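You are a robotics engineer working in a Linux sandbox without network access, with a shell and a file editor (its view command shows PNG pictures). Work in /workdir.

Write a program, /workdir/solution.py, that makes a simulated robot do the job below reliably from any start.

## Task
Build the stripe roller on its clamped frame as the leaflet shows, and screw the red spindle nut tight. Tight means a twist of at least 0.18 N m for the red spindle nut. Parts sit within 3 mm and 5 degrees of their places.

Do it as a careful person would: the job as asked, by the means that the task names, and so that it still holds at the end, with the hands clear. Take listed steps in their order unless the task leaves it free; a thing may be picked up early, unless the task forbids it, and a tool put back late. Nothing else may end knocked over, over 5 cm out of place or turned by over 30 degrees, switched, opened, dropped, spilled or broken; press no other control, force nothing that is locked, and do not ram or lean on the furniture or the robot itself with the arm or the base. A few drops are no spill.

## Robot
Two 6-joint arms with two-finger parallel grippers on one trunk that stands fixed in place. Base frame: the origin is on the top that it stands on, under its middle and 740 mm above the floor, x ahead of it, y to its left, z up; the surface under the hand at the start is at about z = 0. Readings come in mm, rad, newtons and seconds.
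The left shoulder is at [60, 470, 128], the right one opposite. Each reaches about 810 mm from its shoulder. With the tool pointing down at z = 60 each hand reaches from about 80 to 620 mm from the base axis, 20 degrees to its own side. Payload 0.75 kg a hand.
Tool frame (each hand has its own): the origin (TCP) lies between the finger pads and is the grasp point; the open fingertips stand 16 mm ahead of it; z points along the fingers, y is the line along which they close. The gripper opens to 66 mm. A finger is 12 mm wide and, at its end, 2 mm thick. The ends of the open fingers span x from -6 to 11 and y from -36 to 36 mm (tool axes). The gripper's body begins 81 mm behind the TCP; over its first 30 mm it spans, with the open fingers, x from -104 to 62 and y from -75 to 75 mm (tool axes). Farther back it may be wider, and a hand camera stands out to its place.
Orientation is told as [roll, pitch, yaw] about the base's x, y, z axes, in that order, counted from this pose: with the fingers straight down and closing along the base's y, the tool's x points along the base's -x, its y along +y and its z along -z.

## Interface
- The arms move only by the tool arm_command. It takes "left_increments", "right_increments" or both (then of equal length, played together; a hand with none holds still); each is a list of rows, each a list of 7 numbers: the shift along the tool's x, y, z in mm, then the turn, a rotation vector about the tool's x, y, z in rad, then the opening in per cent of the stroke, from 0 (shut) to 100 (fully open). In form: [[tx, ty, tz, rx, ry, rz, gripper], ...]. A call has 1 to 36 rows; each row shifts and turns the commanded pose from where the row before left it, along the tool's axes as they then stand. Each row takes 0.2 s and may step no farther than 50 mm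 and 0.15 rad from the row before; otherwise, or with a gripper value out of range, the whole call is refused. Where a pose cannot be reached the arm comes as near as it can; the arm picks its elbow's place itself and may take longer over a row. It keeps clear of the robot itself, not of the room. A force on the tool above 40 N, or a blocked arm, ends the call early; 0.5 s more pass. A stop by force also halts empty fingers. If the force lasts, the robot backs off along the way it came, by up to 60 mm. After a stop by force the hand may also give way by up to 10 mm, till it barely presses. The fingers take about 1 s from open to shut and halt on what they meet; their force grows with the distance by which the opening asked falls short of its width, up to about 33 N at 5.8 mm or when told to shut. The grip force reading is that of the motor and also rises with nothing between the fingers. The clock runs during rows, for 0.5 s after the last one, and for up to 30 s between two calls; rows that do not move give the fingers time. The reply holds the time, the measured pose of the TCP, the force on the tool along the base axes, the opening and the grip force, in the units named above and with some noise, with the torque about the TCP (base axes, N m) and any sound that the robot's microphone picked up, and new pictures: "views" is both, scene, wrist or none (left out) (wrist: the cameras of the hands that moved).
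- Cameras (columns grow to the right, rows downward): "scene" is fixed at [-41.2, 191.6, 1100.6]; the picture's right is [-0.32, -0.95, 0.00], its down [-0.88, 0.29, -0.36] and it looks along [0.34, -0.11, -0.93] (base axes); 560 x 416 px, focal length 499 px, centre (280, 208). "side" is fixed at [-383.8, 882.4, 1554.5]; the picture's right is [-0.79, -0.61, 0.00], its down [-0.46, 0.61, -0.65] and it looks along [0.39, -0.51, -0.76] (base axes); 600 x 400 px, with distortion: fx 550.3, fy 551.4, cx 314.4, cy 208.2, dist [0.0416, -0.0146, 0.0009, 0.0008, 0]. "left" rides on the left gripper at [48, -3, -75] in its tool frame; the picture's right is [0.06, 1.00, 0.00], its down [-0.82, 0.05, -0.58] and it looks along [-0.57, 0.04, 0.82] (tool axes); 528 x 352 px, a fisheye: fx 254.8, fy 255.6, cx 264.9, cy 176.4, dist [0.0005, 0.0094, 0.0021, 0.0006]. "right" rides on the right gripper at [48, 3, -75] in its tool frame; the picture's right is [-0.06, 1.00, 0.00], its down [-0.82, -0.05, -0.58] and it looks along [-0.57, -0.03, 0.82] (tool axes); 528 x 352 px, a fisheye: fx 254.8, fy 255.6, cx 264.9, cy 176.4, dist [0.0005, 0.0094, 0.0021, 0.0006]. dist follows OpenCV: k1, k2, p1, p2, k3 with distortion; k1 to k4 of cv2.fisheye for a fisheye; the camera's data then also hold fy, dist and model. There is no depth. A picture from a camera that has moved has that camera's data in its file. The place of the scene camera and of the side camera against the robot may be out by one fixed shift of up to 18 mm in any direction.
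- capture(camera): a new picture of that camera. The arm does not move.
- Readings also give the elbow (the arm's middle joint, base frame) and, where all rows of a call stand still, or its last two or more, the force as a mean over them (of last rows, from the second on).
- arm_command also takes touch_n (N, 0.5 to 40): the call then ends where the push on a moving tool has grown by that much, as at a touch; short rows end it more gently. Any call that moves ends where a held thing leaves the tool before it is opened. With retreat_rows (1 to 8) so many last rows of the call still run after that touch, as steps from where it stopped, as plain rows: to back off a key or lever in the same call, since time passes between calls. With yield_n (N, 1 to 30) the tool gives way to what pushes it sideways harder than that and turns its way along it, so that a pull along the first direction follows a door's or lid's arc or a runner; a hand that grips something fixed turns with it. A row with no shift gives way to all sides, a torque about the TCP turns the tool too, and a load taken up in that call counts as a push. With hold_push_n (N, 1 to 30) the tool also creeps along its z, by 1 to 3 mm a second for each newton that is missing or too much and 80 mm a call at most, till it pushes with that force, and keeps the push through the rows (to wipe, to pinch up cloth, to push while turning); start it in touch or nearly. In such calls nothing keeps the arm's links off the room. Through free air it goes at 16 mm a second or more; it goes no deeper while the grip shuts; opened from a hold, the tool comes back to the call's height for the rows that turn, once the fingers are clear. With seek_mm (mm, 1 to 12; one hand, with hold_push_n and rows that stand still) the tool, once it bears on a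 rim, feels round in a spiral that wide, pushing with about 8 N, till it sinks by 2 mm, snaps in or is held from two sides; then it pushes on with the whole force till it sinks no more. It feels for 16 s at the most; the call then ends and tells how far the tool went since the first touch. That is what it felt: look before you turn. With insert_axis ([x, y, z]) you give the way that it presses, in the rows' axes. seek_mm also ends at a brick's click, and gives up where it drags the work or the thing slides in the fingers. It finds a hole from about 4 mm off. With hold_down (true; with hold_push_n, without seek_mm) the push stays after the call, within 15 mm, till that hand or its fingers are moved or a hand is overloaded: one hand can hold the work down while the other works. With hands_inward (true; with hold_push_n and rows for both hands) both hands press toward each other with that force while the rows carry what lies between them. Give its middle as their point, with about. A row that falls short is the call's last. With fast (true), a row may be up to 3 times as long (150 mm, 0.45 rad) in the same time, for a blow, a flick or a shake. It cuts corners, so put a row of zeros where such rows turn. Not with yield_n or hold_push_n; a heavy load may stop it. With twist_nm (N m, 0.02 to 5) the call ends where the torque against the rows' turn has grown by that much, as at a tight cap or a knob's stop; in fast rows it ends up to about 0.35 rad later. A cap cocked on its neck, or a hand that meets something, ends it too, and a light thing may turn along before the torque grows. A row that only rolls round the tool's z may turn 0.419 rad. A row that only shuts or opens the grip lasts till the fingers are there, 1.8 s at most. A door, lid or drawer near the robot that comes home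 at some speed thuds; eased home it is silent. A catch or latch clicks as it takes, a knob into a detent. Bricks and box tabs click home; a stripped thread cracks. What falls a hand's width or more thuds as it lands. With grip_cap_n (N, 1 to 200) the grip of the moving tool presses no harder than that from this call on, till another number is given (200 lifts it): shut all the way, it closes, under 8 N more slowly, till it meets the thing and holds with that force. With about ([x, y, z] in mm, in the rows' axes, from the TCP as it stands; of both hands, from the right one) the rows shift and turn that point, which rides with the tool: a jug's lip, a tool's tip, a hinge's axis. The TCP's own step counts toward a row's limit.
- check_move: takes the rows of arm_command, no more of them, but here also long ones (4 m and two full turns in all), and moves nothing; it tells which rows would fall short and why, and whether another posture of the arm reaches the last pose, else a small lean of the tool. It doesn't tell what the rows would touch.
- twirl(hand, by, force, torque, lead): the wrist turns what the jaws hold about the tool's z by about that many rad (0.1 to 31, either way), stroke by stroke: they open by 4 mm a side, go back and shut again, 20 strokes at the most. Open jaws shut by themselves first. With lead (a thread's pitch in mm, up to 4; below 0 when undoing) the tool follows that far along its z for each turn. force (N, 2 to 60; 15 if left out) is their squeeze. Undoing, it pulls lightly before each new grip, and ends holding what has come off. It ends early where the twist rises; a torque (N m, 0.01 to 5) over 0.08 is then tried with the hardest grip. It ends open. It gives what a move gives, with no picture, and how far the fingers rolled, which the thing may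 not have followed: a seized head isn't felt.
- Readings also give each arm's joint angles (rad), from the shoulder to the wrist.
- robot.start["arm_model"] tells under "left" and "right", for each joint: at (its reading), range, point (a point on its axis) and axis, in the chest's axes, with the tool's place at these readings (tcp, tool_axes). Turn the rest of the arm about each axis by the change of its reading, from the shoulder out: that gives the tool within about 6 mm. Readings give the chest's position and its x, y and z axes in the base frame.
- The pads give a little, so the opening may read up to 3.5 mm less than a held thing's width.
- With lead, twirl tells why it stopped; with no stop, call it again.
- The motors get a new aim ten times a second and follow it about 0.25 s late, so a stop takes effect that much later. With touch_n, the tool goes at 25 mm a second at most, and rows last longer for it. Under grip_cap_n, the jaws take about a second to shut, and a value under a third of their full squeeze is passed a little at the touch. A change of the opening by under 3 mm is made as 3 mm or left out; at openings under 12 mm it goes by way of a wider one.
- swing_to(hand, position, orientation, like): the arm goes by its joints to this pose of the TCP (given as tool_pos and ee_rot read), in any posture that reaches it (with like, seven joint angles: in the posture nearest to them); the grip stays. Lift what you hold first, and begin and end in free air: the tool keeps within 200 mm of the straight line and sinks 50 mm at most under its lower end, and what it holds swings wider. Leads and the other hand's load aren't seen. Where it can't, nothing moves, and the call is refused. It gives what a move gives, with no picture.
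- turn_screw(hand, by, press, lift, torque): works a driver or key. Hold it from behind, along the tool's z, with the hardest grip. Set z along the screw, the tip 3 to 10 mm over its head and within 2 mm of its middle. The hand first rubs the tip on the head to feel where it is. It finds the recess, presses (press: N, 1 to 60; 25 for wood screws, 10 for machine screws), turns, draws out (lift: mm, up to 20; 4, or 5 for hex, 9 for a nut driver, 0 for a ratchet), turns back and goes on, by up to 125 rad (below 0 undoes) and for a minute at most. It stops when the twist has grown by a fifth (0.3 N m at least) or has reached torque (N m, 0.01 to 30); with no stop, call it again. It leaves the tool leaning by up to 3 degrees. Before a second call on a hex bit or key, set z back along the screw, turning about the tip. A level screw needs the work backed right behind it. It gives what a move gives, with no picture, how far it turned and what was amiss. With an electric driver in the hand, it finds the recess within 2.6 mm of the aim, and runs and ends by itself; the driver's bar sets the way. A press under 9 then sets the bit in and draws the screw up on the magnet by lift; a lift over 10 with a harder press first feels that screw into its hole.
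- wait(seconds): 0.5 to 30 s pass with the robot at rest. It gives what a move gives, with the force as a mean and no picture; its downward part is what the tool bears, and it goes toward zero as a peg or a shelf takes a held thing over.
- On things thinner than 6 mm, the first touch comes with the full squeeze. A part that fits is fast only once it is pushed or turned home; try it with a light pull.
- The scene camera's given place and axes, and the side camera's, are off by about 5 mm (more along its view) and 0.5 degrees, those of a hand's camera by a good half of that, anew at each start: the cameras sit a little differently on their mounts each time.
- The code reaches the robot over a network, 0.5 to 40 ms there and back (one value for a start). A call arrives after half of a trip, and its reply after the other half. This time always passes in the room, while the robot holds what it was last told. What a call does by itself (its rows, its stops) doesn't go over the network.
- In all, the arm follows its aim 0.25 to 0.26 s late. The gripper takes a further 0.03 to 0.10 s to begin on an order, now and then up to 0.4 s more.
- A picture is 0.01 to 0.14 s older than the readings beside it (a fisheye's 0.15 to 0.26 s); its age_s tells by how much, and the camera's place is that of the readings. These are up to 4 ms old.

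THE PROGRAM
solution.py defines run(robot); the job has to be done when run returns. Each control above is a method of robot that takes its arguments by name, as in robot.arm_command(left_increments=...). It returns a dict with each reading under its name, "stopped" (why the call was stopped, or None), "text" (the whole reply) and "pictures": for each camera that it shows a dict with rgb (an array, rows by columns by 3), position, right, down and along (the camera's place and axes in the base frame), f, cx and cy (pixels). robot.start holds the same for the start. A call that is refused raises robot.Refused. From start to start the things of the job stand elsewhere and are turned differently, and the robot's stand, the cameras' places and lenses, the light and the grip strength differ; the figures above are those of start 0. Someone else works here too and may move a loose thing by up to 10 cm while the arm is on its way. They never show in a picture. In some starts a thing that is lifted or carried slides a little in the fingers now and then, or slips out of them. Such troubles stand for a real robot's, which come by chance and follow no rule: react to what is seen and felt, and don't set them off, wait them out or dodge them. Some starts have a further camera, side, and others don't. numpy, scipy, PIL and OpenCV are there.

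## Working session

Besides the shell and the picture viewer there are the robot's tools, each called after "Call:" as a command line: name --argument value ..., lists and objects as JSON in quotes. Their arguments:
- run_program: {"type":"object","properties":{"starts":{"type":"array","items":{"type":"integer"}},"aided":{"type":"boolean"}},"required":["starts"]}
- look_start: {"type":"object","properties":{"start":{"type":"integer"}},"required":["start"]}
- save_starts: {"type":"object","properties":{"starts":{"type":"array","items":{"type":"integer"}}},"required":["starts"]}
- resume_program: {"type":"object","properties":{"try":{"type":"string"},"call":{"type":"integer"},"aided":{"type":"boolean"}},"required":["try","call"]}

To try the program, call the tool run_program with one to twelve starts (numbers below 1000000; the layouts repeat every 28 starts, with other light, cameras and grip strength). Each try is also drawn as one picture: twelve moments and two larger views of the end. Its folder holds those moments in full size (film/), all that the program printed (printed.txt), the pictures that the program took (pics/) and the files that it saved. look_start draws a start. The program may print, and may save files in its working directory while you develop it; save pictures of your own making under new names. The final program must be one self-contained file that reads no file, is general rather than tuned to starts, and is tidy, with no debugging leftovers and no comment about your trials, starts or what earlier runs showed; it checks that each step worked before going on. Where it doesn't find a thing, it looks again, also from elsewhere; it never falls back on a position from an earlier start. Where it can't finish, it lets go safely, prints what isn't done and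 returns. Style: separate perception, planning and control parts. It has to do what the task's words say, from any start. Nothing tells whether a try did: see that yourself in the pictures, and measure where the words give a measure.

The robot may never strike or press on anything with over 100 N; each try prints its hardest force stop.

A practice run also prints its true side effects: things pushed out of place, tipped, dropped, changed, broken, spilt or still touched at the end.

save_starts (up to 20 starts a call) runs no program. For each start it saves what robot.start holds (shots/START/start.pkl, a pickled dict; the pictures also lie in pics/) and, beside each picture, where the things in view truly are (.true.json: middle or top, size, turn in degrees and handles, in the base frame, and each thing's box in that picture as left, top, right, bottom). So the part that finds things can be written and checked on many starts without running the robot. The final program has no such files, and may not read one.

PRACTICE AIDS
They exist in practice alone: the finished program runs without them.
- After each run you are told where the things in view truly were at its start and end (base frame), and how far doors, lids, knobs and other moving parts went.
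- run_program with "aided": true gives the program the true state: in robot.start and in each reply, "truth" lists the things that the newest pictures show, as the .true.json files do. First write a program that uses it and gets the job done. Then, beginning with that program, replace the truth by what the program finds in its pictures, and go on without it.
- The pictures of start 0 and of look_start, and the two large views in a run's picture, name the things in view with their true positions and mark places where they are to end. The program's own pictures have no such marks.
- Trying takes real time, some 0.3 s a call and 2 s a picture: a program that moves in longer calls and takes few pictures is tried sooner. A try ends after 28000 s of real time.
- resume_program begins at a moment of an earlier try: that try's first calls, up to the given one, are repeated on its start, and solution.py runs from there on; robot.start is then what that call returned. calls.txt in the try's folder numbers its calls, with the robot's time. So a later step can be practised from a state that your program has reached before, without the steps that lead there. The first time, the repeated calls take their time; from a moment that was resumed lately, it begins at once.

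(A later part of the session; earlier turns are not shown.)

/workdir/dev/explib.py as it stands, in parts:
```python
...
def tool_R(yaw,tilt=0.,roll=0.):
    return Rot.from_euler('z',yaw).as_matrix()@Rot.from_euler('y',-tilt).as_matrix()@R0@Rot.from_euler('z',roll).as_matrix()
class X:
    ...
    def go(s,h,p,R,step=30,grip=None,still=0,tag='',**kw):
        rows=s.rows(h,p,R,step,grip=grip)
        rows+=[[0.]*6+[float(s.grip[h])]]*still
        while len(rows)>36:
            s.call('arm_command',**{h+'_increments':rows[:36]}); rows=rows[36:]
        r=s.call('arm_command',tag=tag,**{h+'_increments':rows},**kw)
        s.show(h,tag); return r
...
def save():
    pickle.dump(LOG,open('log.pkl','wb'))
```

```bash
cd /workdir && ls runs/004_start0 runs/004_start0/* && cut -c1-330 runs/004_start0/printed.txt | head -90; head -5 runs/004_start0/calls.txt | cut -c1-300
```

```text
runs/004_start0/calls.txt
runs/004_start0/film.png
runs/004_start0/log.pkl
runs/004_start0/printed.txt
runs/004_start0/solution.py

runs/004_start0:
calls.txt
film
film.png
log.pkl
pics
printed.txt
solution.py

runs/004_start0/film:
00_0s.png
01_5s.png
02_11s.png
03_11s.png
04_16s.png
05_21s.png
06_26s.png
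07_27s.png
08_32s.png
09_32s.png
10_35s.png
11_39s.png

runs/004_start0/pics:
000_left.json
000_left.png
000_right.json
000_right.png
000_scene.json
000_scene.png
000_side.json
000_side.png
003_right.json
003_right.png
008_right.json
008_right.png
009_right.json
009_right.png
037_right.json
037_right.png
038_right.json
038_right.png
038_scene.json
038_scene.png
039_right.json
039_right.png
041_left.json
041_left.png
043_left.json
043_left.png
043_scene.json
043_scene.png
044_left.json
044_left.png
/workdir/runs/004_start0 ['.link', 'solution.py', 'printed.txt', 'pics'] ['Refused', 'start']
  1 t=0.8 right still pos [ 312.7 -278.   304.7] err [-0.2 -0.3  0.1] rerr [-0.11 -0.    0.  ] F [-2.2, -2.2, -2.6] T [0.19, -0.15, 0.04] op 65.9 0.1 None
t: 0.8
left_tool_pos: [300.5, 470.3, 324.9]
left_ee_rot: [0.002, 0.012, 0.0]
left_ft_force: [-0.7, -0.2, -1.5]
left_mean force: [-1.28, -0.18, -1.33]
left_wrist_torque: [0.05, -0.12, 0.04]
left_opening: 65.9
left_finger_force: 0.2
left_joint angles: [0.0, -0.335, 0.0, 1.588, -0.002, 1.901, 0.0]
left_elbow: [18.2, 470.1, 431.0]
right_tool_pos: [312.7, -278.0, 304.7]
right_ee_rot: [-0.011, 0.01, 0.002]
right_ft_force: [-2.2, -2.2, -2.6]
right_mean force: [-2.2, -1.69, -2.52]
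right_wrist_torque: [0.19, -0.15, 0.04]
right_opening: 65.9
right_finger_force: 0.1
right_joint angles: [0.651, -0.101, 0.0, 1.429, -0.002, 1.827, 0.648]
right_elbow: [82.8, -451.9, 431.9]
right joints allow a turn about the tool's z of: [2.269, -3.665]
chest position: [0.1, 0.1, 128.0]
chest axes: [[1.0, 0.0, 0.0], [0.0, 1.0, 0.0], [0.0, 0.0, 1.0]]
dict_keys(['stopped', 'text', 't', 'left_tool_pos', 'left_ee_rot', 'left_ft_force', 'left_mean force', 'left_wrist_torque', 'left_opening', 'left_finger_force', 'left_joint angles', 'left_elbow', 'right_tool_pos', 'right_ee_rot', 'right_ft_force', 'right_mean force', 'right_wrist_torque', 'right_opening', 'right_finger_force', '
  2 t=1.5 right still pos [ 312.7 -278.   304.7] err [-0.2 -0.3  0.1] rerr [-0.11 -0.    0.  ] F [-2.6, -2.6, -2.3] T [0.18, -0.14, 0.02] op 65.9 0.1 None
  3 t=3.6 right  pos [ 300.  -202.5  299.6] err [ 0.  -2.5 -0.4] rerr [-0.29  0.02 -0.38] F [-5.2, -6.1, -5.4] T [0.09, -0.06, 0.01] op 65.9 0.1 None
  4 t=4.4 right still pos [ 300.  -201.6  299.7] err [ 0.  -1.6 -0.3] rerr [-0.24 -0.02 -0.1 ] F [-4.1, -5.8, -6.2] T [0.08, -0.01, 0.01] op 65.9 0.1 None
  5 t=5.1 right still pos [ 300.  -201.6  299.8] err [ 0.  -1.6 -0.2] rerr [-0.2  -0.06 -0.1 ] F [-5.5, -4.8, -5.1] T [0.07, 0.01, 0.02] op 65.9 0.0 None
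  6 t=6.6 right wait pos [ 300.1 -201.4  300. ] err [ 0.1 -1.4  0. ] rerr [-0.2  -0.06 -0.1 ] F [-3.5, -4.5, -4.3] T [0.04, -0.03, 0.01] op 65.9 0.1 None
t: 6.6
left_tool_pos: [300.5, 470.3, 325.0]
left_ee_rot: [0.002, 0.012, 0.0]
left_ft_force: [-0.8, -1.2, -1.4]
left_mean force: [-0.87, -0.43, -0.84]
left_wrist_torque: [0.06, -0.09, 0.02]
left_opening: 65.9
left_finger_force: 0.1
left_joint angles: [0.0, -0.335, 0.0, 1.588, -0.002, 1.901, 0.0]
left_elbow: [18.2, 470.1, 431.0]
right_tool_pos: [300.1, -201.4, 300.0]
right_ee_rot: [-0.003, 0.002, 0.871]
right_ft_force: [-3.5, -4.5, -4.3]
right_mean force: [-4.01, -5.18, -4.6]
right_wrist_torque: [0.04, -0.03, 0.01]
right_opening: 65.9
right_finger_force: 0.1
right_joint angles: [0.843, 0.035, 0.0, 1.288, -0.003, 1.822, -0.03]
right_elbow: [106.0, -417.9, 426.0]
chest position: [0.1, 0.1, 128.0]
chest axes: [[1.0, 0.0, 0.0], [0.0, 1.0, 0.0], [0.0, 0.0, 1.0]]
  7 t=7.9 right  pos [ 329.9 -111.6  269.5] err [-0.1 -1.6 -0.5] rerr [-0.28 -0.07  0.19] F [-5.8, -8.4, -6.9] T [0.19, -0.04, 0.0] op 65.9 0.1 None
  8 t=9.1 right  pos [ 332.  -108.2  233. ] err [ 2.   1.8 -7. ] rerr [-1.07  0.59  0.31] F [7.9, 9.5, 4.2] T [-0.14, 0.17, 0.03] op 65.9 0.0 None
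  9 t=9.8 right [1, 0, 0] pos [ 332.  -108.2  233. ] err [ 1.   1.8 -7. ] rerr [-1.14  0.51  0.31] F [4.5, 7.0, 3.4] T [-0.09, 0.15, 0.0] op 65.9 0.0 None
 10 t=10.5 right [1, 0, 0] pos [ 332.  -108.3  233.1] err [ 0.   1.7 -6.9] rerr [-1.06  0.43  0.31] F [2.0, 2.2, -0.8] T [0.04, 0.06, 0.0] op 65.9 0.0 None
 11 t=11.2 right [1, 0, 0] pos [ 332.4 -108.6  233.3] err [-0.6  1.4 -6.7] rerr [-1.06  0.43  0.19] F [0.3, 0.4, -2.5] T [0.05, 0.03, 0.0] op 65.9 0.1 None
 12 t=12.0 right [1, 0, 0] pos [ 333.  -108.8  233.5] err [-1.   1.2 -6.5] rerr [-1.06  0.43  0.19] F [-1.7, -1.3, -3.3] T [0.01, 0.03, 0.02] op 65.9 0.1 None
 13 t=12.7 right [1, 0, 0] pos [ 333.8 -109.2  233.5] err [-1.2  0.8 -6.5] rerr [-1.02  0.48  0.08] F [-2.4, -3.0, -3.7] T [0.07, -0.01, -0.02] op 65.9 0.2 None
 14 t=13.4 right [-1, 0, 0] pos [ 333.9 -109.2  233.7] err [-0.1  0.8 -6.3] rerr [-0.93  0.41  0.08] F [-1.6, -0.5, -2.9] T [0.06, 0.01, 0.01] op 65.9 0.0 None
 15 t=14.2 right [-1, 0, 0] pos [ 333.9 -109.2  233.8] err [ 0.9  0.8 -6.2] rerr [-0.93  0.41  0.08] F [0.2, 0.0, -2.1] T [0.07, 0.0, 0.03] op 65.9 0.1 None
 16 t=14.9 right [-1, 0, 0] pos [ 333.9 -109.2  234. ] err [ 1.9  0.8 -6. ] rerr [-0.93  0.41  0.08] F [3.9, 4.8, 1.4] T [-0.05, 0.07, -0.01] op 65.9 0.1 None
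 17 t=15.6 right [-1, 0, 0] pos [ 333.8 -108.9  233.9] err [ 2.8  1.1 -6.1] rerr [-0.89  0.37  0.08] F [6.4, 9.1, 4.9] T [-0.16, 0.16, 0.03] op 65.9 0.1 None
 18 t=16.4 right [-1, 0, 0] pos [ 332.6 -108.6  233.5] err [ 2.6  1.4 -6.5] rerr [-0.93  0.41  0.08] F [6.8, 9.0, 4.6] T [-0.13, 0.15, 0.02] op 65.9 0.0 None
 19 t=17.1 right [0, 1, 0] pos [ 332.4 -108.5  233.5] err [ 2.4  0.5 -6.5] rerr [-0.89  0.37  0.08] F [4.5, 5.1, 1.1] T [-0.03, 0.06, 0.05] op 65.9 0.0 None
 20 t=17.8 right [0, 1, 0] pos [ 331.9 -107.9  233.7] err [ 1.9  0.1 -6.3] rerr [-0.89  0.37  0.08] F [0.7, 0.7, -0.7] T [0.06, 0.02, 0.01] op 65.9 0.0 None
 21 t=18.5 right [0, 1, 0] pos [ 331.4 -107.4  234.4] err [ 1.4 -0.4 -5.6] rerr [-0.89  0.37  0.08] F [-2.4, -3.8, -3.8] T [0.19, -0.07, 0.02] op 65.9 0.1 None
 22 t=19.3 right [0, 1, 0] pos [ 331.2 -107.1  234.6] err [ 1.2 -1.1 -5.4] rerr [-0.84  0.25  0.14] F [-3.2, -3.7, -4.0] T [0.11, -0.02, 0.03] op 65.9 0.1 None
 23 t=20.0 right [0, -2, 0] pos [ 331.2 -107.1  234.7] err [ 1.2  0.9 -5.3] rerr [-0.84  0.25  0.14] F [-0.4, -0.3, -1.7] T [0.03, -0.01, 0.03] op 65.9 0.1 None
 24 t=20.7 right [0, -2, 0] pos [ 331.2 -107.1  234.8] err [ 1.2  2.9 -5.2] rerr [-0.84  0.25  0.14] F [5.6, 7.6, 3.3] T [-0.03, 0.1, 0.0] op 65.9 0.0 None
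 25 t=21.4 right [0, -2, 0] pos [ 331.2 -108.5  232.6] err [ 1.2  3.5 -7.4] rerr [-1.11  0.55  0.08] F [6.4, 10.3, 4.3] T [-0.16, 0.18, 0.0] op 65.9 0.0 None
 26 t=22.2 right [0, 0, 1] pos [ 331.4 -108.8  232.9] err [ 1.4  3.2 -8.1] rerr [-1.06  0.52  0.08] F [5.9, 9.5, 3.7] T [-0.05, 0.07, -0.02] op 65.9 0.1 None
 27 t=23.0 right [0, 0, 1] pos [ 331.5 -109.2  232.9] err [ 1.5  2.8 -9.1] rerr [-1.06  0.52  0.08] F [3.9, 3.3, -1.4] T [0.21, -0.09, 0.0] op 65.9 0.1 None
 28 t=23.7 right [0, 0, 1] pos [ 330.9 -110.   233.4] err [ 0.9  2.  -9.6] rerr [-1.32  0.66  0.08] F [-1.1, 0.8, -3.6] T [0.2, -0.11, 0.01] op 65.9 0.1 None
 29 t=24.4 right [0, 0, -2] pos [ 331.  -109.9  233.6] err [ 1.   2.1 -7.4] rerr [-1.23  0.58  0.08] F [4.6, 6.2, 2.0] T [-0.14, 0.15, -0.01] op 65.9 0.0 None
 30 t=25.2 right [0, 0, -2] pos [ 331.5 -109.1  231.4] err [ 1.5  2.9 -7.6] rerr [-1.11  0.55  0.08] F [7.9, 10.3, 3.6] T [-0.16, 0.18, -0.01] op 65.9 0.1 None
 31 t=25.9 right [0, 0, -2] pos [ 331.6 -109.   228.8] err [ 1.6  3.  -8.2] rerr [-1.11  0.55  0.08] F [7.4, 11.0, 4.0] T [-0.17, 0.18, 0.03] op 65.9 0.0 None
taken dict_keys(['stopped', 'text', 'taken', 'truth', 'pictures'])
 33 t=27.3 right  pos [346.9 -86.9 224.1] err [ 1.9 -1.9 -0.9] rerr [-0.36 -0.07  0.13] F [-6.3, -9.5, -4.9] T [0.19, -0.12, 0.01] op 65.9 0.1 None
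 34 t=28.8 right  pos [ 292.4 -148.3  219.7] err [ 2.4  1.7 -5.3] rerr [-0.89  0.37  0.19] F [6.4, 7.7, 3.1] T [-0.17, 0.17, -0.02] op 65.9 0.0 None
 35 t=29.7 right  pos [ 291.3 -150.4  254. ] err [ 1.3 -0.4 -6. ] rerr [-0.8   0.3   0.08] F [-1.4, -2.4, -4.8] T [0.17, -0.07, 0.04] op 65.9 0.2 None
 36 t=32.5 left  pos [280.3 201.7 302.1] err [0.3 1.7 2.1] rerr [ 0.47 -0.51  0.28] F [-0.1, -0.8, 3.1] T [0.16, 0.07, -0.03] op 65.9 0.1 None
 37 t=35.0 left  pos [300.2 -17.1 212.7] err [ 0.2  2.9 -7.3] rerr [ 1.22 -0.08 -0.07] F [-3.4, 7.7, -1.7] T [0.05, 0.09, -0.01] op 65.9 0.1 None
 38 t=36.4 left  pos [305.3 -41.6 191.5] err [ 0.3  3.4 -8.5] rerr [ 1.43  0.01 -0.13] F [-3.5, 7.6, -2.4] T [0.12, 0.17, 0.01] op 65.9 0.1 None
 39 t=38.7 left  pos [283.3 196.4 297.4] err [ 3.3 -3.6 -2.6] rerr [ 0.73 -0.4  -0.06] F [4.3, -3.3, 3.5] T [-0.07, -0.12, 0.04] op 65.9 0.2 None
{'stopped': None, 'text': 'right hand would fall short: row 8, 9, 10, 11, 12, 13 (row 8: the arm is stretched; short by 21.0 mm and 0.0 rad; no clear posture reaches the last pose from here)', 'right hand would fall short': 'row 8, 9, 10, 11, 12, 13 (row 8: the arm is stretched; short by 21.0 mm and 0.0 rad; no clear posture rea
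1 0.8 s arm_command
2 1.5 s arm_command
3 3.6 s arm_command
4 4.4 s arm_command
5 5.1 s arm_command
```

```bash
cd /workdir && cat > dev/mont.py <<'EOF'
import sys
from PIL import Image, ImageDraw
def mont(files,out,cols=3,scale=1.0,crop=None):
    ims=[Image.open(f).convert('RGB') if isinstance(f,str) else Image.fromarray(f) for f in files]
    if crop: ims=[i.crop(crop) for i in ims]
    ims=[i.resize((int(i.width*scale),int(i.height*scale)),Image.LANCZOS) for i in ims]
    w=max(i.width for i in ims);h=max(i.height for i in ims)
    rows=(len(ims)+cols-1)//cols
    W=Image.new('RGB',(w*cols,h*rows))
    for k,i in enumerate(ims):
        if isinstance(files[k],str): ImageDraw.Draw(i).text((3,3),files[k].split('/')[-1],fill=(255,0,255))
        W.paste(i,((k%cols)*w,(k//cols)*h))
    W.save(out)
if __name__=='__main__':
    mont(sys.argv[4:],sys.argv[1],int(sys.argv[2]),float(sys.argv[3]))
EOF
P=runs/004_start0/pics; python3 dev/mont.py tmp/a.png 2 1.5 $P/003_right.png $P/008_right.png $P/009_right.png $P/038_right.png $P/039_right.png $P/044_left.png;  python3 dev/mont.py tmp/b.png 2 1.5 $P/038_scene.png $P/043_scene.png $P/041_left.png $P/043_left.png; ls -la runs/004_start0/.link
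```

```text
ls: cannot access 'runs/004_start0/.link': No such file or directory
```

View /workdir/tmp/a.png

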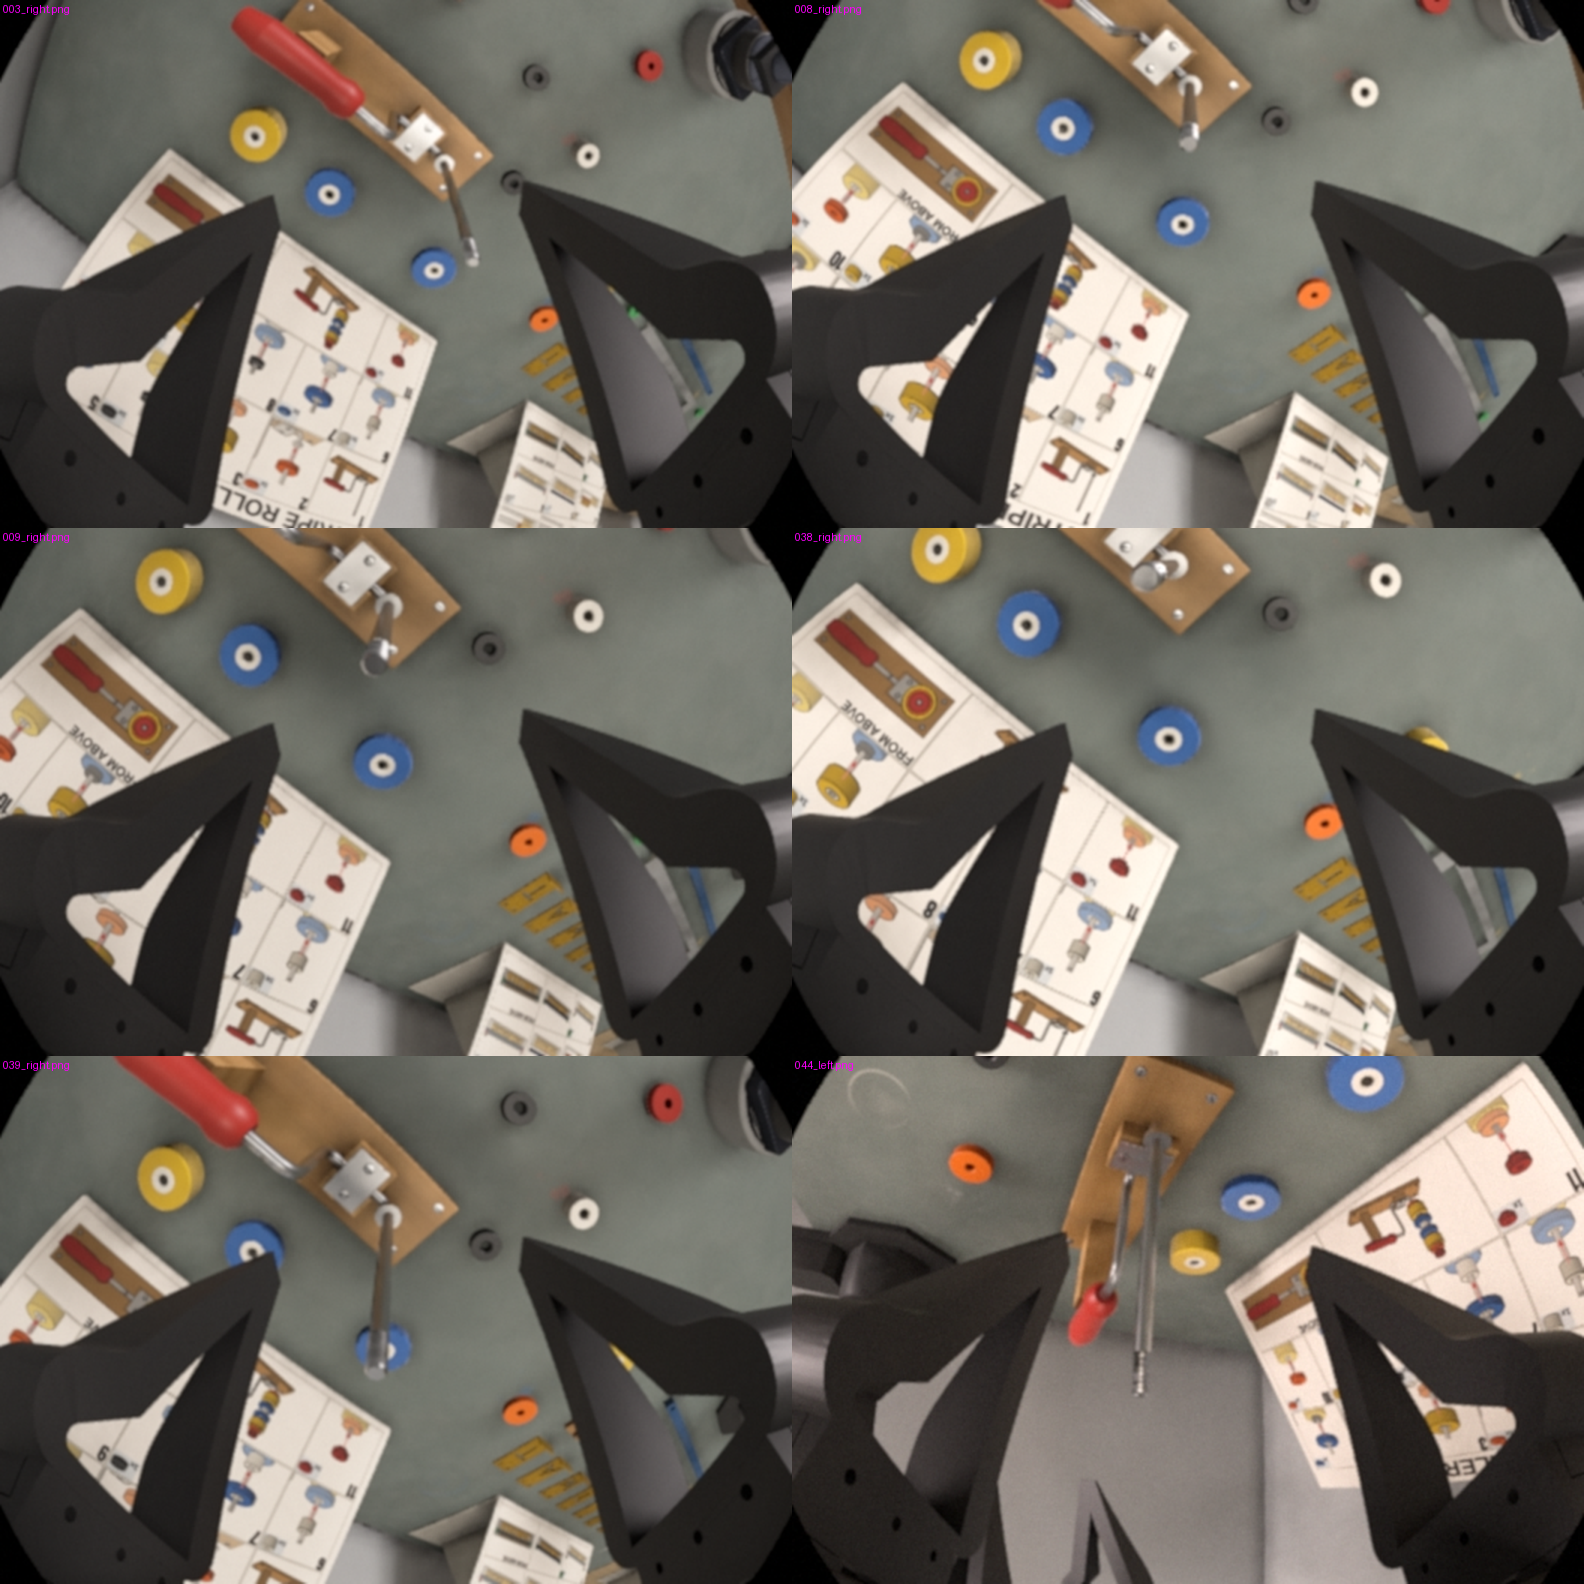

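View /workdir/tmp/b.png

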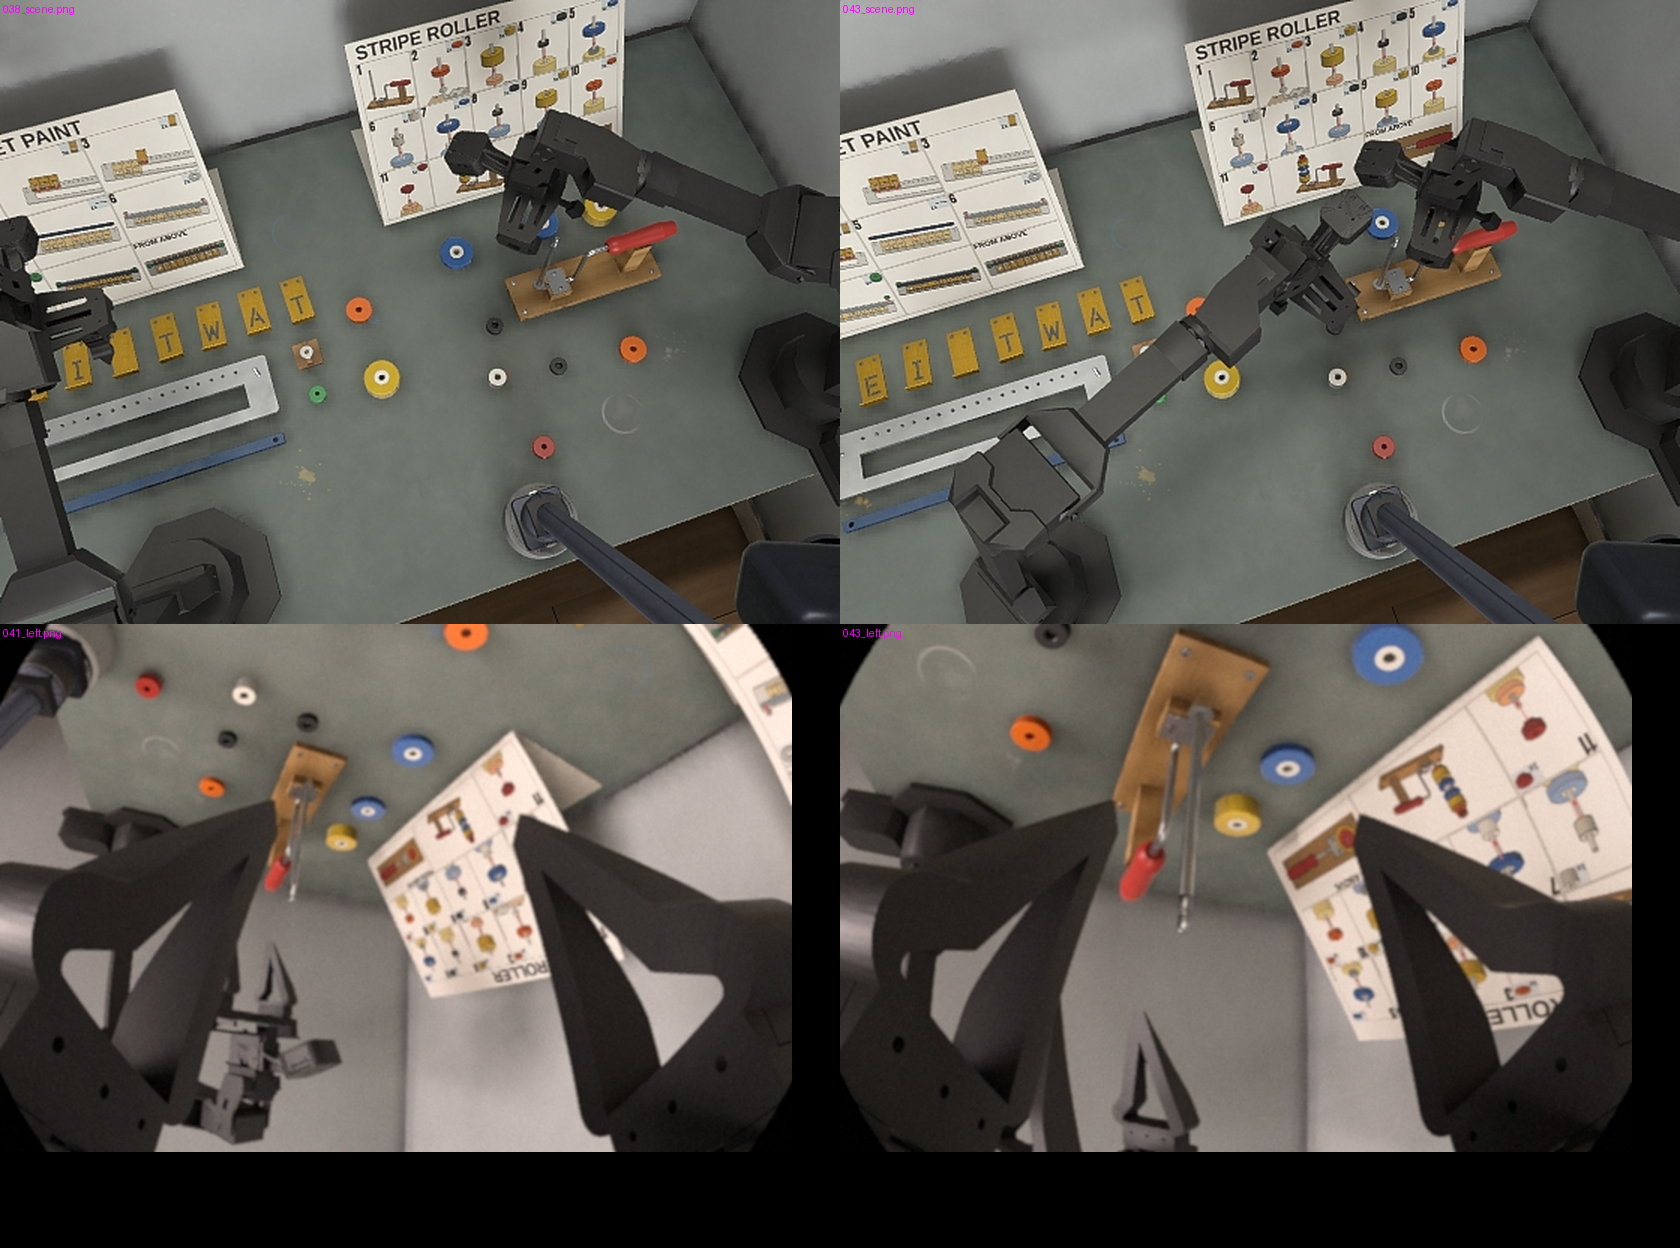

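```bash
cd /workdir && cat > dev/e2.py <<'EOF'
def run(robot):
    x=X(robot); h='right'
    rng=np.random.default_rng(1)
    try:
        def look(h,p,dyaw=0,tilt=0,side=0):
            sh=np.array([60,470 if h=='left' else -470])
            yaw=np.arctan2(p[1]-sh[1],p[0]-sh[0])
            R=Rot.from_rotvec(np.radians(side)*np.array([np.cos(yaw),np.sin(yaw),0])).as_matrix()@tool_R(yaw,np.radians(tilt),np.radians(-dyaw))
            x.go(h,p,R,views='wrist',still=1)
        for k in range(22):
            p=[rng.uniform(170,340),rng.uniform(-260,-20),rng.uniform(250,320)]
            look('right',p,rng.uniform(-70,70),rng.uniform(-25,15),rng.uniform(-12,12) if k%2 else 0)
        # same place from several sides
        c=np.array([280,-140,260.])
        look('right',c,0,-10)
        for d in ([30,0,0],[-30,0,0],[0,30,0],[0,-30,0],[0,0,30],[0,0,-20]):
            x.go(h,c+d,x.cmd[h][1]); look('right',c,0,-10)
        for a in (20,-20):
            x.go(h,c,x.cmd[h][1]@Rot.from_euler('z',np.radians(a)).as_matrix()); look('right',c,0,-10)
            x.go(h,c,x.cmd[h][1]@Rot.from_euler('y',np.radians(a/2)).as_matrix()); look('right',c,0,-10)
            x.go(h,c,x.cmd[h][1]@Rot.from_euler('x',np.radians(a/2)).as_matrix()); look('right',c,0,-10)
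        for g in (50,0,100):
            x.go(h,*x.cmd[h],grip=g,still=6,views='wrist')
        x.go(h,[300,-400,300],tool_R(0.3))
        x.go('left',[280,200,300],tool_R(-0.9))
        for k in range(12):
            p=[rng.uniform(200,330),rng.uniform(20,200),rng.uniform(200,300)]
            look('left',p,rng.uniform(-50,50),rng.uniform(-5,30),rng.uniform(-12,12) if k%2 else 0)
        for g in (50,0,100):
            x.go('left',*x.cmd['left'],grip=g,still=6,views='wrist')
    finally:
        save()
EOF
cat dev/explib.py dev/e2.py > solution.py
```

```text
(no output)
```

Call:
run_program --starts '[0,12,25]'

```text
start 0: the program ran to its end; ended at 123 s after 67 calls; force stops 0; side effects: none; picture: runs/005_start0/film.png
truly, at the start (base frame, mm): orange end disc middle [384.0, 147.0, 5.0], turned 12.0 degrees; wide yellow ring middle [428.0, -276.0, 13.0], turned -86.0 degrees; short black spacer middle [202.0, -114.0, 5.0], turned -140.0 degrees; narrow blue ring middle [428.0, -29.0, 7.0], turned -15.0 degrees; long white spacer middle [212.0, -18.0, 10.0], turned 162.0 degrees; narrow blue ring middle [434.0, -179.0, 7.0], turned -40.0 degrees; short black spacer middle [293.0, -45.0, 5.0], turned 87.0 degrees; wide yellow ring middle [264.0, 147.0, 13.0], turned 6.0 degrees; orange end disc middle [192.0, -232.0, 5.0], turned -55.0 degrees; red spindle nut middle [94.0, -46.0, 8.0], turned -84.0 degrees; stencil frame middle [313.0, 510.0, 22.0], turned -90.0 degrees; blue clamp bar middle [227.0, 510.0, 6.0], turned -90.0 degrees; blank stencil middle [432.0, 510.0, 8.0], turned -89.0 degrees; letter stencil middle [435.0, 441.0, 8.0], turned -88.0 degrees; letter stencil middle [432.0, 372.0, 8.0], turned -92.0 degrees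; letter stencil middle [435.0, 579.0, 8.0], turned -92.0 degrees
truly, at the end (base frame, mm): orange end disc middle [384.0, 147.0, 5.0], turned 12.0 degrees; wide yellow ring middle [428.0, -276.0, 13.0], turned -86.0 degrees; short black spacer middle [202.0, -114.0, 5.0], turned -140.0 degrees; narrow blue ring middle [428.0, -29.0, 7.0], turned -15.0 degrees; long white spacer middle [212.0, -18.0, 10.0], turned 162.0 degrees; narrow blue ring middle [434.0, -179.0, 7.0], turned -40.0 degrees; short black spacer middle [293.0, -45.0, 5.0], turned 87.0 degrees; wide yellow ring middle [264.0, 147.0, 13.0], turned 6.0 degrees; orange end disc middle [192.0, -232.0, 5.0], turned -55.0 degrees; red spindle nut middle [94.0, -46.0, 8.0], turned -84.0 degrees; stripe roller leaflet middle [609.0, -145.0, 133.0], turned -90.0 degrees; green thumb nut middle [273.0, 244.0, 8.0], turned 90.0 degrees; steel washer middle [340.0, 242.0, 17.0], turned 90.0 degrees; washer rest middle [340.0, 242.0, 8.0], turned -90.0 degrees; letter stencil middle [432.0, 234.0, 8.0], turned -88.0 degrees; letter stencil middle [435.0, 303.0, 8.0], turned -89.0 degrees
 None
 51 t=90.7 right  pos [ 455.  -336.5  206.8] err [155.   63.5 -93.2] rerr [ 8.84  3.4  39.3 ] F [-7.9, -2.8, -3.6] T [-0.02, -0.23, -0.04] op 65.9 0.1 None
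 52 t=93.2 left  pos [279.  201.9 296.5] err [-1.   1.9 -3.5] rerr [0.97 0.26 0.28] F [-3.4, 4.9, -5.0] T [0.06, 0.07, 0.02] op 65.9 0.1 None
 53 t=94.6 left  pos [311.  150.8 237.4] err [1.8 0.  0.9] rerr [ 0.46 -0.42  0.54] F [0.9, -0.5, 3.2] T [0.11, 0.17, 0.02] op 65.9 0.1 None
 54 t=96.3 left  pos [213.7  58.3 222.8] err [-0.6  1.7 -5.6] rerr [ 1.17 -0.44  0.01] F [-2.5, 8.5, -3.9] T [-0.22, 0.04, -0.02] op 65.9 0.0 None
 55 t=99.0 left  pos [328.1 157.4 272.3] err [ 1.8 -2.  -6.8] rerr [ 1.45  0.44 -0.35] F [5.6, -5.0, 3.1] T [0.18, 0.09, -0.01] op 65.9 0.1 None
 56 t=102.0 left  pos [320.1 145.4 247.1] err [ 0.8  1.3 -2.9] rerr [ 0.72 -0.28  0.19] F [-4.5, 4.4, -3.7] T [-0.05, -0.11, 0.05] op 65.9 0.0 None
 57 t=103.5 left  pos [218.3 108.9 271.1] err [ 1.  -2.2 -7.4] rerr [ 1.38 -0.13 -0.23] F [3.8, -6.5, 4.1] T [0.11, 0.13, 0.02] op 65.9 0.1 None
 58 t=105.1 left  pos [268.6  47.1 291.7] err [ 0.3  0.3 -4.8] rerr [ 1.05 -0.15 -0.03] F [-3.8, 11.0, -7.9] T [-0.16, -0.02, -0.07] op 65.9 0.1 None
 59 t=106.8 left  pos [217.4 151.3 212.1] err [ 1.2 -0.7 -6.7] rerr [ 1.52 -0.04  0.14] F [3.1, -6.4, 3.2] T [0.18, 0.02, -0.01] op 65.9 0.0 None
 60 t=108.5 left  pos [307.9  90.1 293.3] err [-1.5 -0.1 -4.2] rerr [ 1.05 -0.04  0.01] F [-1.0, 1.4, -0.9] T [0.1, 0.11, -0.03] op 65.9 0.0 None
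 61 t=110.9 left  pos [242.5  88.9 286.6] err [ 2.3 -2.3 -7.5] rerr [ 1.61 -0.24  0.22] F [2.7, -6.9, 3.4] T [0.19, 0.02, 0.01] op 65.9 0.0 None
 62 t=112.6 left  pos [298.1  86.  260.9] err [-0.5  1.2 -3.3] rerr [ 0.95 -0.39 -0.11] F [-5.2, 7.2, -5.2] T [-0.1, -0.15, 0.01] op 65.9 0.0 None
 63 t=114.2 left  pos [203.8 108.  289.9] err [ 1.6 -0.8 -7.3] rerr [ 1.26 -0.25  0.23] F [2.3, -6.5, 5.2] T [0.19, 0.02, 0.01] op 65.9 0.0 None
 64 t=115.9 left  pos [257.3  58.1 284.3] err [-0.3  0.4 -6.2] rerr [ 0.97 -0.15  0.59] F [-2.4, 10.1, -5.9] T [-0.2, 0.01, -0.05] op 65.9 0.1 None
 65 t=118.2 left  pos [257.5  57.9 284.6] err [-0.1  0.2 -5.9] rerr [ 0.97 -0.15  0.24] F [-4.1, 8.3, -5.3] T [-0.1, -0.12, -0.02] op 33.0 0.0 None
 66 t=120.6 left  pos [257.4  57.9 284.8] err [-0.2  0.2 -5.7] rerr [ 1.07 -0.2   0.24] F [-0.7, 3.0, -2.7] T [0.03, 0.09, -0.02] op 0.0 26.0 None
 67 t=123.3 left  pos [257.7  57.4 285. ] err [ 0.1 -0.3 -5.5] rerr [ 1.01 -0.36  0.23] F [-1.0, 3.7, -1.4] T [-0.17, 0.04, -0.12] op 65.9 0.1 None

start 12: the program ran to its end; ended at 123 s after 67 calls; force stops 0; side effects: none; picture: runs/005_start12/film.png
truly, at the start (base frame, mm): orange end disc middle [284.0, -24.0, 5.0], turned 22.0 degrees; wide yellow ring middle [411.0, -55.0, 13.0], turned -97.0 degrees; short black spacer middle [167.0, -366.0, 5.0], turned -12.0 degrees; narrow blue ring middle [409.0, 48.0, 7.0], turned 55.0 degrees; long white spacer middle [320.0, -92.0, 10.0], turned 104.0 degrees; narrow blue ring middle [264.0, 51.0, 7.0], turned 174.0 degrees; short black spacer middle [98.0, -45.0, 5.0], turned 51.0 degrees; wide yellow ring middle [432.0, -221.0, 13.0], turned -138.0 degrees; orange end disc middle [203.0, -205.0, 5.0], turned -76.0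 degrees; red spindle nut middle [219.0, -282.0, 8.0], turned -137.0 degrees; stencil frame middle [313.0, 460.0, 22.0], turned -90.0 degrees; blue clamp bar middle [227.0, 460.0, 6.0], turned -90.0 degrees; blank stencil middle [432.0, 460.0, 8.0], turned -89.0 degrees; letter stencil middle [435.0, 529.0, 8.0], turned -92.0 degrees; letter stencil middle [435.0, 391.0, 8.0], turned -88.0 degrees; letter stencil middle [432.0, 598.0, 8.0], turned -88.0 degrees
truly, at the end (base frame, mm): orange end disc middle [284.0, -24.0, 5.0], turned 22.0 degrees; wide yellow ring middle [411.0, -55.0, 13.0], turned -97.0 degrees; short black spacer middle [167.0, -366.0, 5.0], turned -12.0 degrees; narrow blue ring middle [409.0, 48.0, 7.0], turned 55.0 degrees; long white spacer middle [320.0, -92.0, 10.0], turned 104.0 degrees; narrow blue ring middle [264.0, 51.0, 7.0], turned 174.0 degrees; short black spacer middle [98.0, -45.0, 5.0], turned 51.0 degrees; wide yellow ring middle [432.0, -221.0, 13.0], turned -138.0 degrees; orange end disc middle [203.0, -205.0, 5.0], turned -76.0 degrees; red spindle nut middle [219.0, -282.0, 8.0], turned -137.0 degrees; green thumb nut middle [273.0, 194.0, 8.0], turned 90.0 degrees; steel washer middle [340.0, 192.0, 17.0], turned 90.0 degrees; washer rest middle [340.0, 192.0, 8.0], turned -90.0 degrees; stripe roller leaflet middle [591.0, -149.0, 133.0], turned -89.0 degrees; letter stencil middle [432.0, 184.0, 8.0], turned -88.0 degrees; letter stencil middle [435.0, 253.0, 8.0], turned -89.0 degrees
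5.6  74.05] F [-0.9, -2.2, -0.6] T [0.01, 0.13, 0.03] op 65.8 0.2 stopped in row 6 (right hand): the arm was blocked (hand on something outside); the commanded pose is now the measured one
 52 t=92.7 left  pos [279.5 201.1 298.9] err [-0.5  1.1 -1.1] rerr [0.77 0.32 0.34] F [-3.4, 5.4, -5.2] T [-0.07, -0.01, -0.03] op 66.0 0.1 None
 53 t=94.0 left  pos [311.9 151.  240.4] err [2.7 0.2 3.9] rerr [ 0.29 -0.26  0.28] F [0.4, -0.6, 3.7] T [0.14, 0.11, 0.02] op 66.0 0.1 None
 54 t=95.8 left  pos [214.4  59.5 226.5] err [ 0.1  2.9 -1.9] rerr [ 0.64 -0.11  0.1 ] F [-2.4, 7.5, -3.9] T [-0.2, -0.01, 0.01] op 66.0 0.1 None
 55 t=98.5 left  pos [328.8 157.2 272.7] err [ 2.5 -2.2 -6.4] rerr [ 1.3   0.38 -0.38] F [4.9, -6.3, 2.3] T [0.14, 0.02, 0.01] op 66.0 0.1 None
 56 t=101.4 left  pos [319.4 145.7 247.8] err [ 0.1  1.6 -2.2] rerr [0.99 0.37 0.2 ] F [-5.1, 5.2, -4.4] T [-0.16, -0.1, 0.03] op 66.0 0.0 None
 57 t=103.0 left  pos [217.5 110.  271.2] err [ 0.2 -1.1 -7.3] rerr [ 1.37  0.25 -0.02] F [2.8, -5.9, 4.5] T [0.15, 0.08, -0.01] op 66.0 0.1 None
 58 t=104.5 left  pos [269.8  48.4 292.7] err [ 1.5  1.6 -3.8] rerr [0.56 0.12 0.  ] F [-4.2, 11.5, -7.4] T [-0.19, 0.0, -0.06] op 66.0 0.0 None
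 59 t=106.3 left  pos [218.9 151.4 212.9] err [ 2.7 -0.6 -5.9] rerr [1.32 0.25 0.01] F [3.3, -6.7, 3.3] T [0.21, 0.01, 0.02] op 66.0 0.1 None
 60 t=108.0 left  pos [306.3  90.7 293.1] err [-3.1  0.5 -4.4] rerr [ 1.21  0.44 -0.46] F [-3.6, 5.8, -5.0] T [0.04, 0.07, -0.06] op 66.0 0.0 None
 61 t=110.3 left  pos [243.5  88.8 288.1] err [ 3.3 -2.4 -6. ] rerr [1.63 0.34 0.36] F [3.1, -6.5, 2.7] T [0.01, -0.08, 0.02] op 66.0 0.0 None
 62 t=112.1 left  pos [298.7  85.  260.7] err [ 0.1  0.2 -3.5] rerr [ 0.96 -0.09 -0.09] F [-4.9, 7.8, -4.6] T [-0.15, -0.11, 0.0] op 66.0 0.1 None
 63 t=113.6 left  pos [204.9 108.3 291.1] err [ 2.7 -0.5 -6.1] rerr [1.56 0.23 0.29] F [3.2, -6.3, 3.7] T [0.18, 0.02, -0.01] op 66.0 0.0 None
 64 t=115.4 left  pos [258.   59.2 286.5] err [ 0.4  1.5 -4. ] rerr [0.96 0.28 0.34] F [-3.8, 9.9, -6.1] T [-0.18, -0.01, -0.09] op 66.0 0.1 None
 65 t=117.7 left  pos [258.3  58.5 286.5] err [ 0.7  0.8 -4. ] rerr [0.79 0.17 0.38] F [0.1, -0.2, 0.6] T [0.12, 0.12, 0.0] op 32.9 0.0 None
 66 t=120.1 left  pos [258.1  58.3 286.8] err [ 0.5  0.6 -3.7] rerr [1.07 0.24 0.45] F [-2.7, 9.4, -5.8] T [-0.18, -0.02, -0.05] op 0.0 16.7 None
 67 t=122.8 left  pos [258.3  57.7 286.4] err [ 0.7  0.  -4.1] rerr [1.07 0.24 0.23] F [-1.4, 4.6, -2.6] T [-0.1, -0.01, -0.05] op 66.0 0.0 None

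start 25: the program ran to its end; ended at 123 s after 67 calls; force stops 0; side effects: none; picture: runs/005_start25/film.png
truly, at the start (base frame, mm): orange end disc middle [408.0, -49.0, 5.0], turned 143.0 degrees; wide yellow ring middle [447.0, -224.0, 13.0], turned -6.0 degrees; short black spacer middle [324.0, -433.0, 5.0], turned -26.0 degrees; narrow blue ring middle [317.0, 9.0, 7.0], turned 83.0 degrees; long white spacer middle [403.0, 60.0, 10.0], turned -124.0 degrees; narrow blue ring middle [419.0, -365.0, 7.0], turned 8.0 degrees; short black spacer middle [402.0, -161.0, 5.0], turned -150.0 degrees; wide yellow ring middle [203.0, 26.0, 13.0], turned 2.0 degrees; orange end disc middle [212.0, -376.0, 5.0], turned -46.0 degrees; red spindle nut middle [240.0, -109.0, 8.0], turned 111.0 degrees; stencil frame middle [313.0, 510.0, 22.0], turned -90.0 degrees; blue clamp bar middle [227.0, 510.0, 6.0], turned -90.0 degrees; letter stencil middle [435.0, 441.0, 8.0], turned -88.0 degrees; blank stencil middle [432.0, 510.0, 8.0], turned -89.0 degrees; letter stencil middle [432.0, 372.0, 8.0], turned -92.0 degrees; letter stencil middle [435.0, 579.0, 8.0], turned -92.0 degrees
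truly, at the end (base frame, mm): orange end disc middle [408.0, -49.0, 5.0], turned 143.0 degrees; wide yellow ring middle [447.0, -224.0, 13.0], turned -6.0 degrees; short black spacer middle [324.0, -433.0, 5.0], turned -26.0 degrees; narrow blue ring middle [317.0, 9.0, 7.0], turned 83.0 degrees; long white spacer middle [403.0, 60.0, 10.0], turned -124.0 degrees; narrow blue ring middle [419.0, -365.0, 7.0], turned 8.0 degrees; short black spacer middle [402.0, -161.0, 5.0], turned -150.0 degrees; wide yellow ring middle [203.0, 26.0, 13.0], turned 2.0 degrees; orange end disc middle [212.0, -376.0, 5.0], turned -46.0 degrees; red spindle nut middle [240.0, -109.0, 8.0], turned 111.0 degrees; stripe roller leaflet middle [609.0, -145.0, 133.0], turned -90.0 degrees; green thumb nut middle [273.0, 244.0, 8.0], turned 90.0 degrees; steel washer middle [340.0, 242.0, 17.0], turned 90.0 degrees; washer rest middle [340.0, 242.0, 8.0], turned -90.0 degrees; letter stencil middle [432.0, 234.0, 8.0], turned -88.0 degrees; letter stencil middle [435.0, 303.0, 8.0], turned -89.0 degrees
6 0.1 None
 51 t=89.8 right  pos [ 450.1 -334.9  207.4] err [150.1  65.1 -92.6] rerr [ 7.88  3.59 38.79] F [-7.3, -2.6, -3.1] T [-0.04, -0.18, 0.0] op 65.6 0.0 None
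 52 t=92.5 left  pos [277.2 202.9 295.4] err [-2.8  2.9 -4.6] rerr [1.03 0.09 0.17] F [-4.2, 5.0, -4.1] T [0.17, 0.07, 0.01] op 66.0 0.3 None
 53 t=93.8 left  pos [309.6 152.3 237.4] err [0.4 1.5 0.9] rerr [ 0.33 -0.43  0.53] F [0.9, -0.8, 2.9] T [0.16, 0.1, 0.01] op 66.0 0.1 None
 54 t=95.6 left  pos [214.9  58.4 221.9] err [ 0.6  1.8 -6.5] rerr [ 0.76 -0.22  0.22] F [-1.8, 6.8, -3.7] T [-0.15, 0.02, -0.02] op 66.0 0.1 None
 55 t=98.3 left  pos [327.3 156.9 272.2] err [ 1.  -2.5 -6.9] rerr [ 1.3   0.38 -0.38] F [6.5, -7.3, 4.5] T [0.23, 0.06, -0.03] op 66.0 0.0 None
 56 t=101.2 left  pos [318.1 146.1 246.8] err [-1.2  2.  -3.2] rerr [ 0.95 -0.35  0.49] F [-3.7, 3.9, -2.1] T [-0.1, -0.14, 0.01] op 66.0 0.1 None
 57 t=102.8 left  pos [218.3 109.5 270. ] err [ 1.  -1.6 -8.5] rerr [ 1.48  0.26 -0.08] F [3.3, -7.0, 3.9] T [0.19, 0.13, -0.03] op 66.0 0.1 None
 58 t=104.3 left  pos [269.   47.6 291.7] err [ 0.7  0.8 -4.8] rerr [ 0.98 -0.12 -0.15] F [-4.6, 10.6, -7.9] T [-0.22, -0.03, -0.08] op 66.0 0.2 None
 59 t=106.0 left  pos [217.6 149.  212.2] err [ 1.4 -3.  -6.6] rerr [ 1.46 -0.24  0.03] F [3.0, -8.3, 2.8] T [0.23, 0.03, -0.01] op 66.0 0.1 None
 60 t=107.7 left  pos [309.2  90.2 294.4] err [-0.2 -0.  -3.1] rerr [ 1.09 -0.08 -0.31] F [-4.5, 7.6, -4.5] T [-0.21, -0.07, -0.04] op 66.0 0.1 None
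 61 t=110.2 left  pos [242.1  88.5 285.8] err [ 1.9 -2.7 -8.3] rerr [ 1.51 -0.12  0.4 ] F [3.0, -7.3, 4.4] T [0.27, 0.05, 0.02] op 66.0 0.1 None
 62 t=111.9 left  pos [297.   85.7 260.5] err [-1.6  0.9 -3.7] rerr [ 1.11 -0.34 -0.17] F [-5.3, 7.5, -5.1] T [-0.16, -0.18, 0.0] op 66.0 0.0 None
 63 t=113.4 left  pos [205.3 107.7 289.7] err [ 3.1 -1.1 -7.5] rerr [ 1.43 -0.15  0.48] F [3.3, -8.2, 4.4] T [0.19, 0.09, 0.05] op 66.0 0.1 None
 64 t=115.2 left  pos [255.8  60.8 286. ] err [-1.8  3.1 -4.5] rerr [ 0.6  -0.    0.07] F [-3.6, 9.2, -7.4] T [-0.21, -0.03, -0.04] op 66.0 0.1 None
 65 t=117.5 left  pos [255.9  59.7 285.9] err [-1.7  2.  -4.6] rerr [0.9  0.12 0.04] F [-0.2, 4.5, -2.9] T [-0.15, 0.01, -0.04] op 33.0 0.0 None
 66 t=119.8 left  pos [256.8  60.1 286. ] err [-0.8  2.4 -4.5] rerr [ 1.05 -0.25  0.18] F [0.7, 0.8, -0.4] T [0.04, -0.06, 0.03] op 0.0 25.9 None
 67 t=122.5 left  pos [256.6  60.  285.8] err [-1.   2.3 -4.7] rerr [ 1.05 -0.25  0.18] F [-0.3, 0.7, 0.3] T [0.02, -0.04, 0.02] op 65.6 0.0 None
```

```bash
ls /workdir/runs
```

```text
003_start25
004_start0
005_start0
005_start12
005_start25
```

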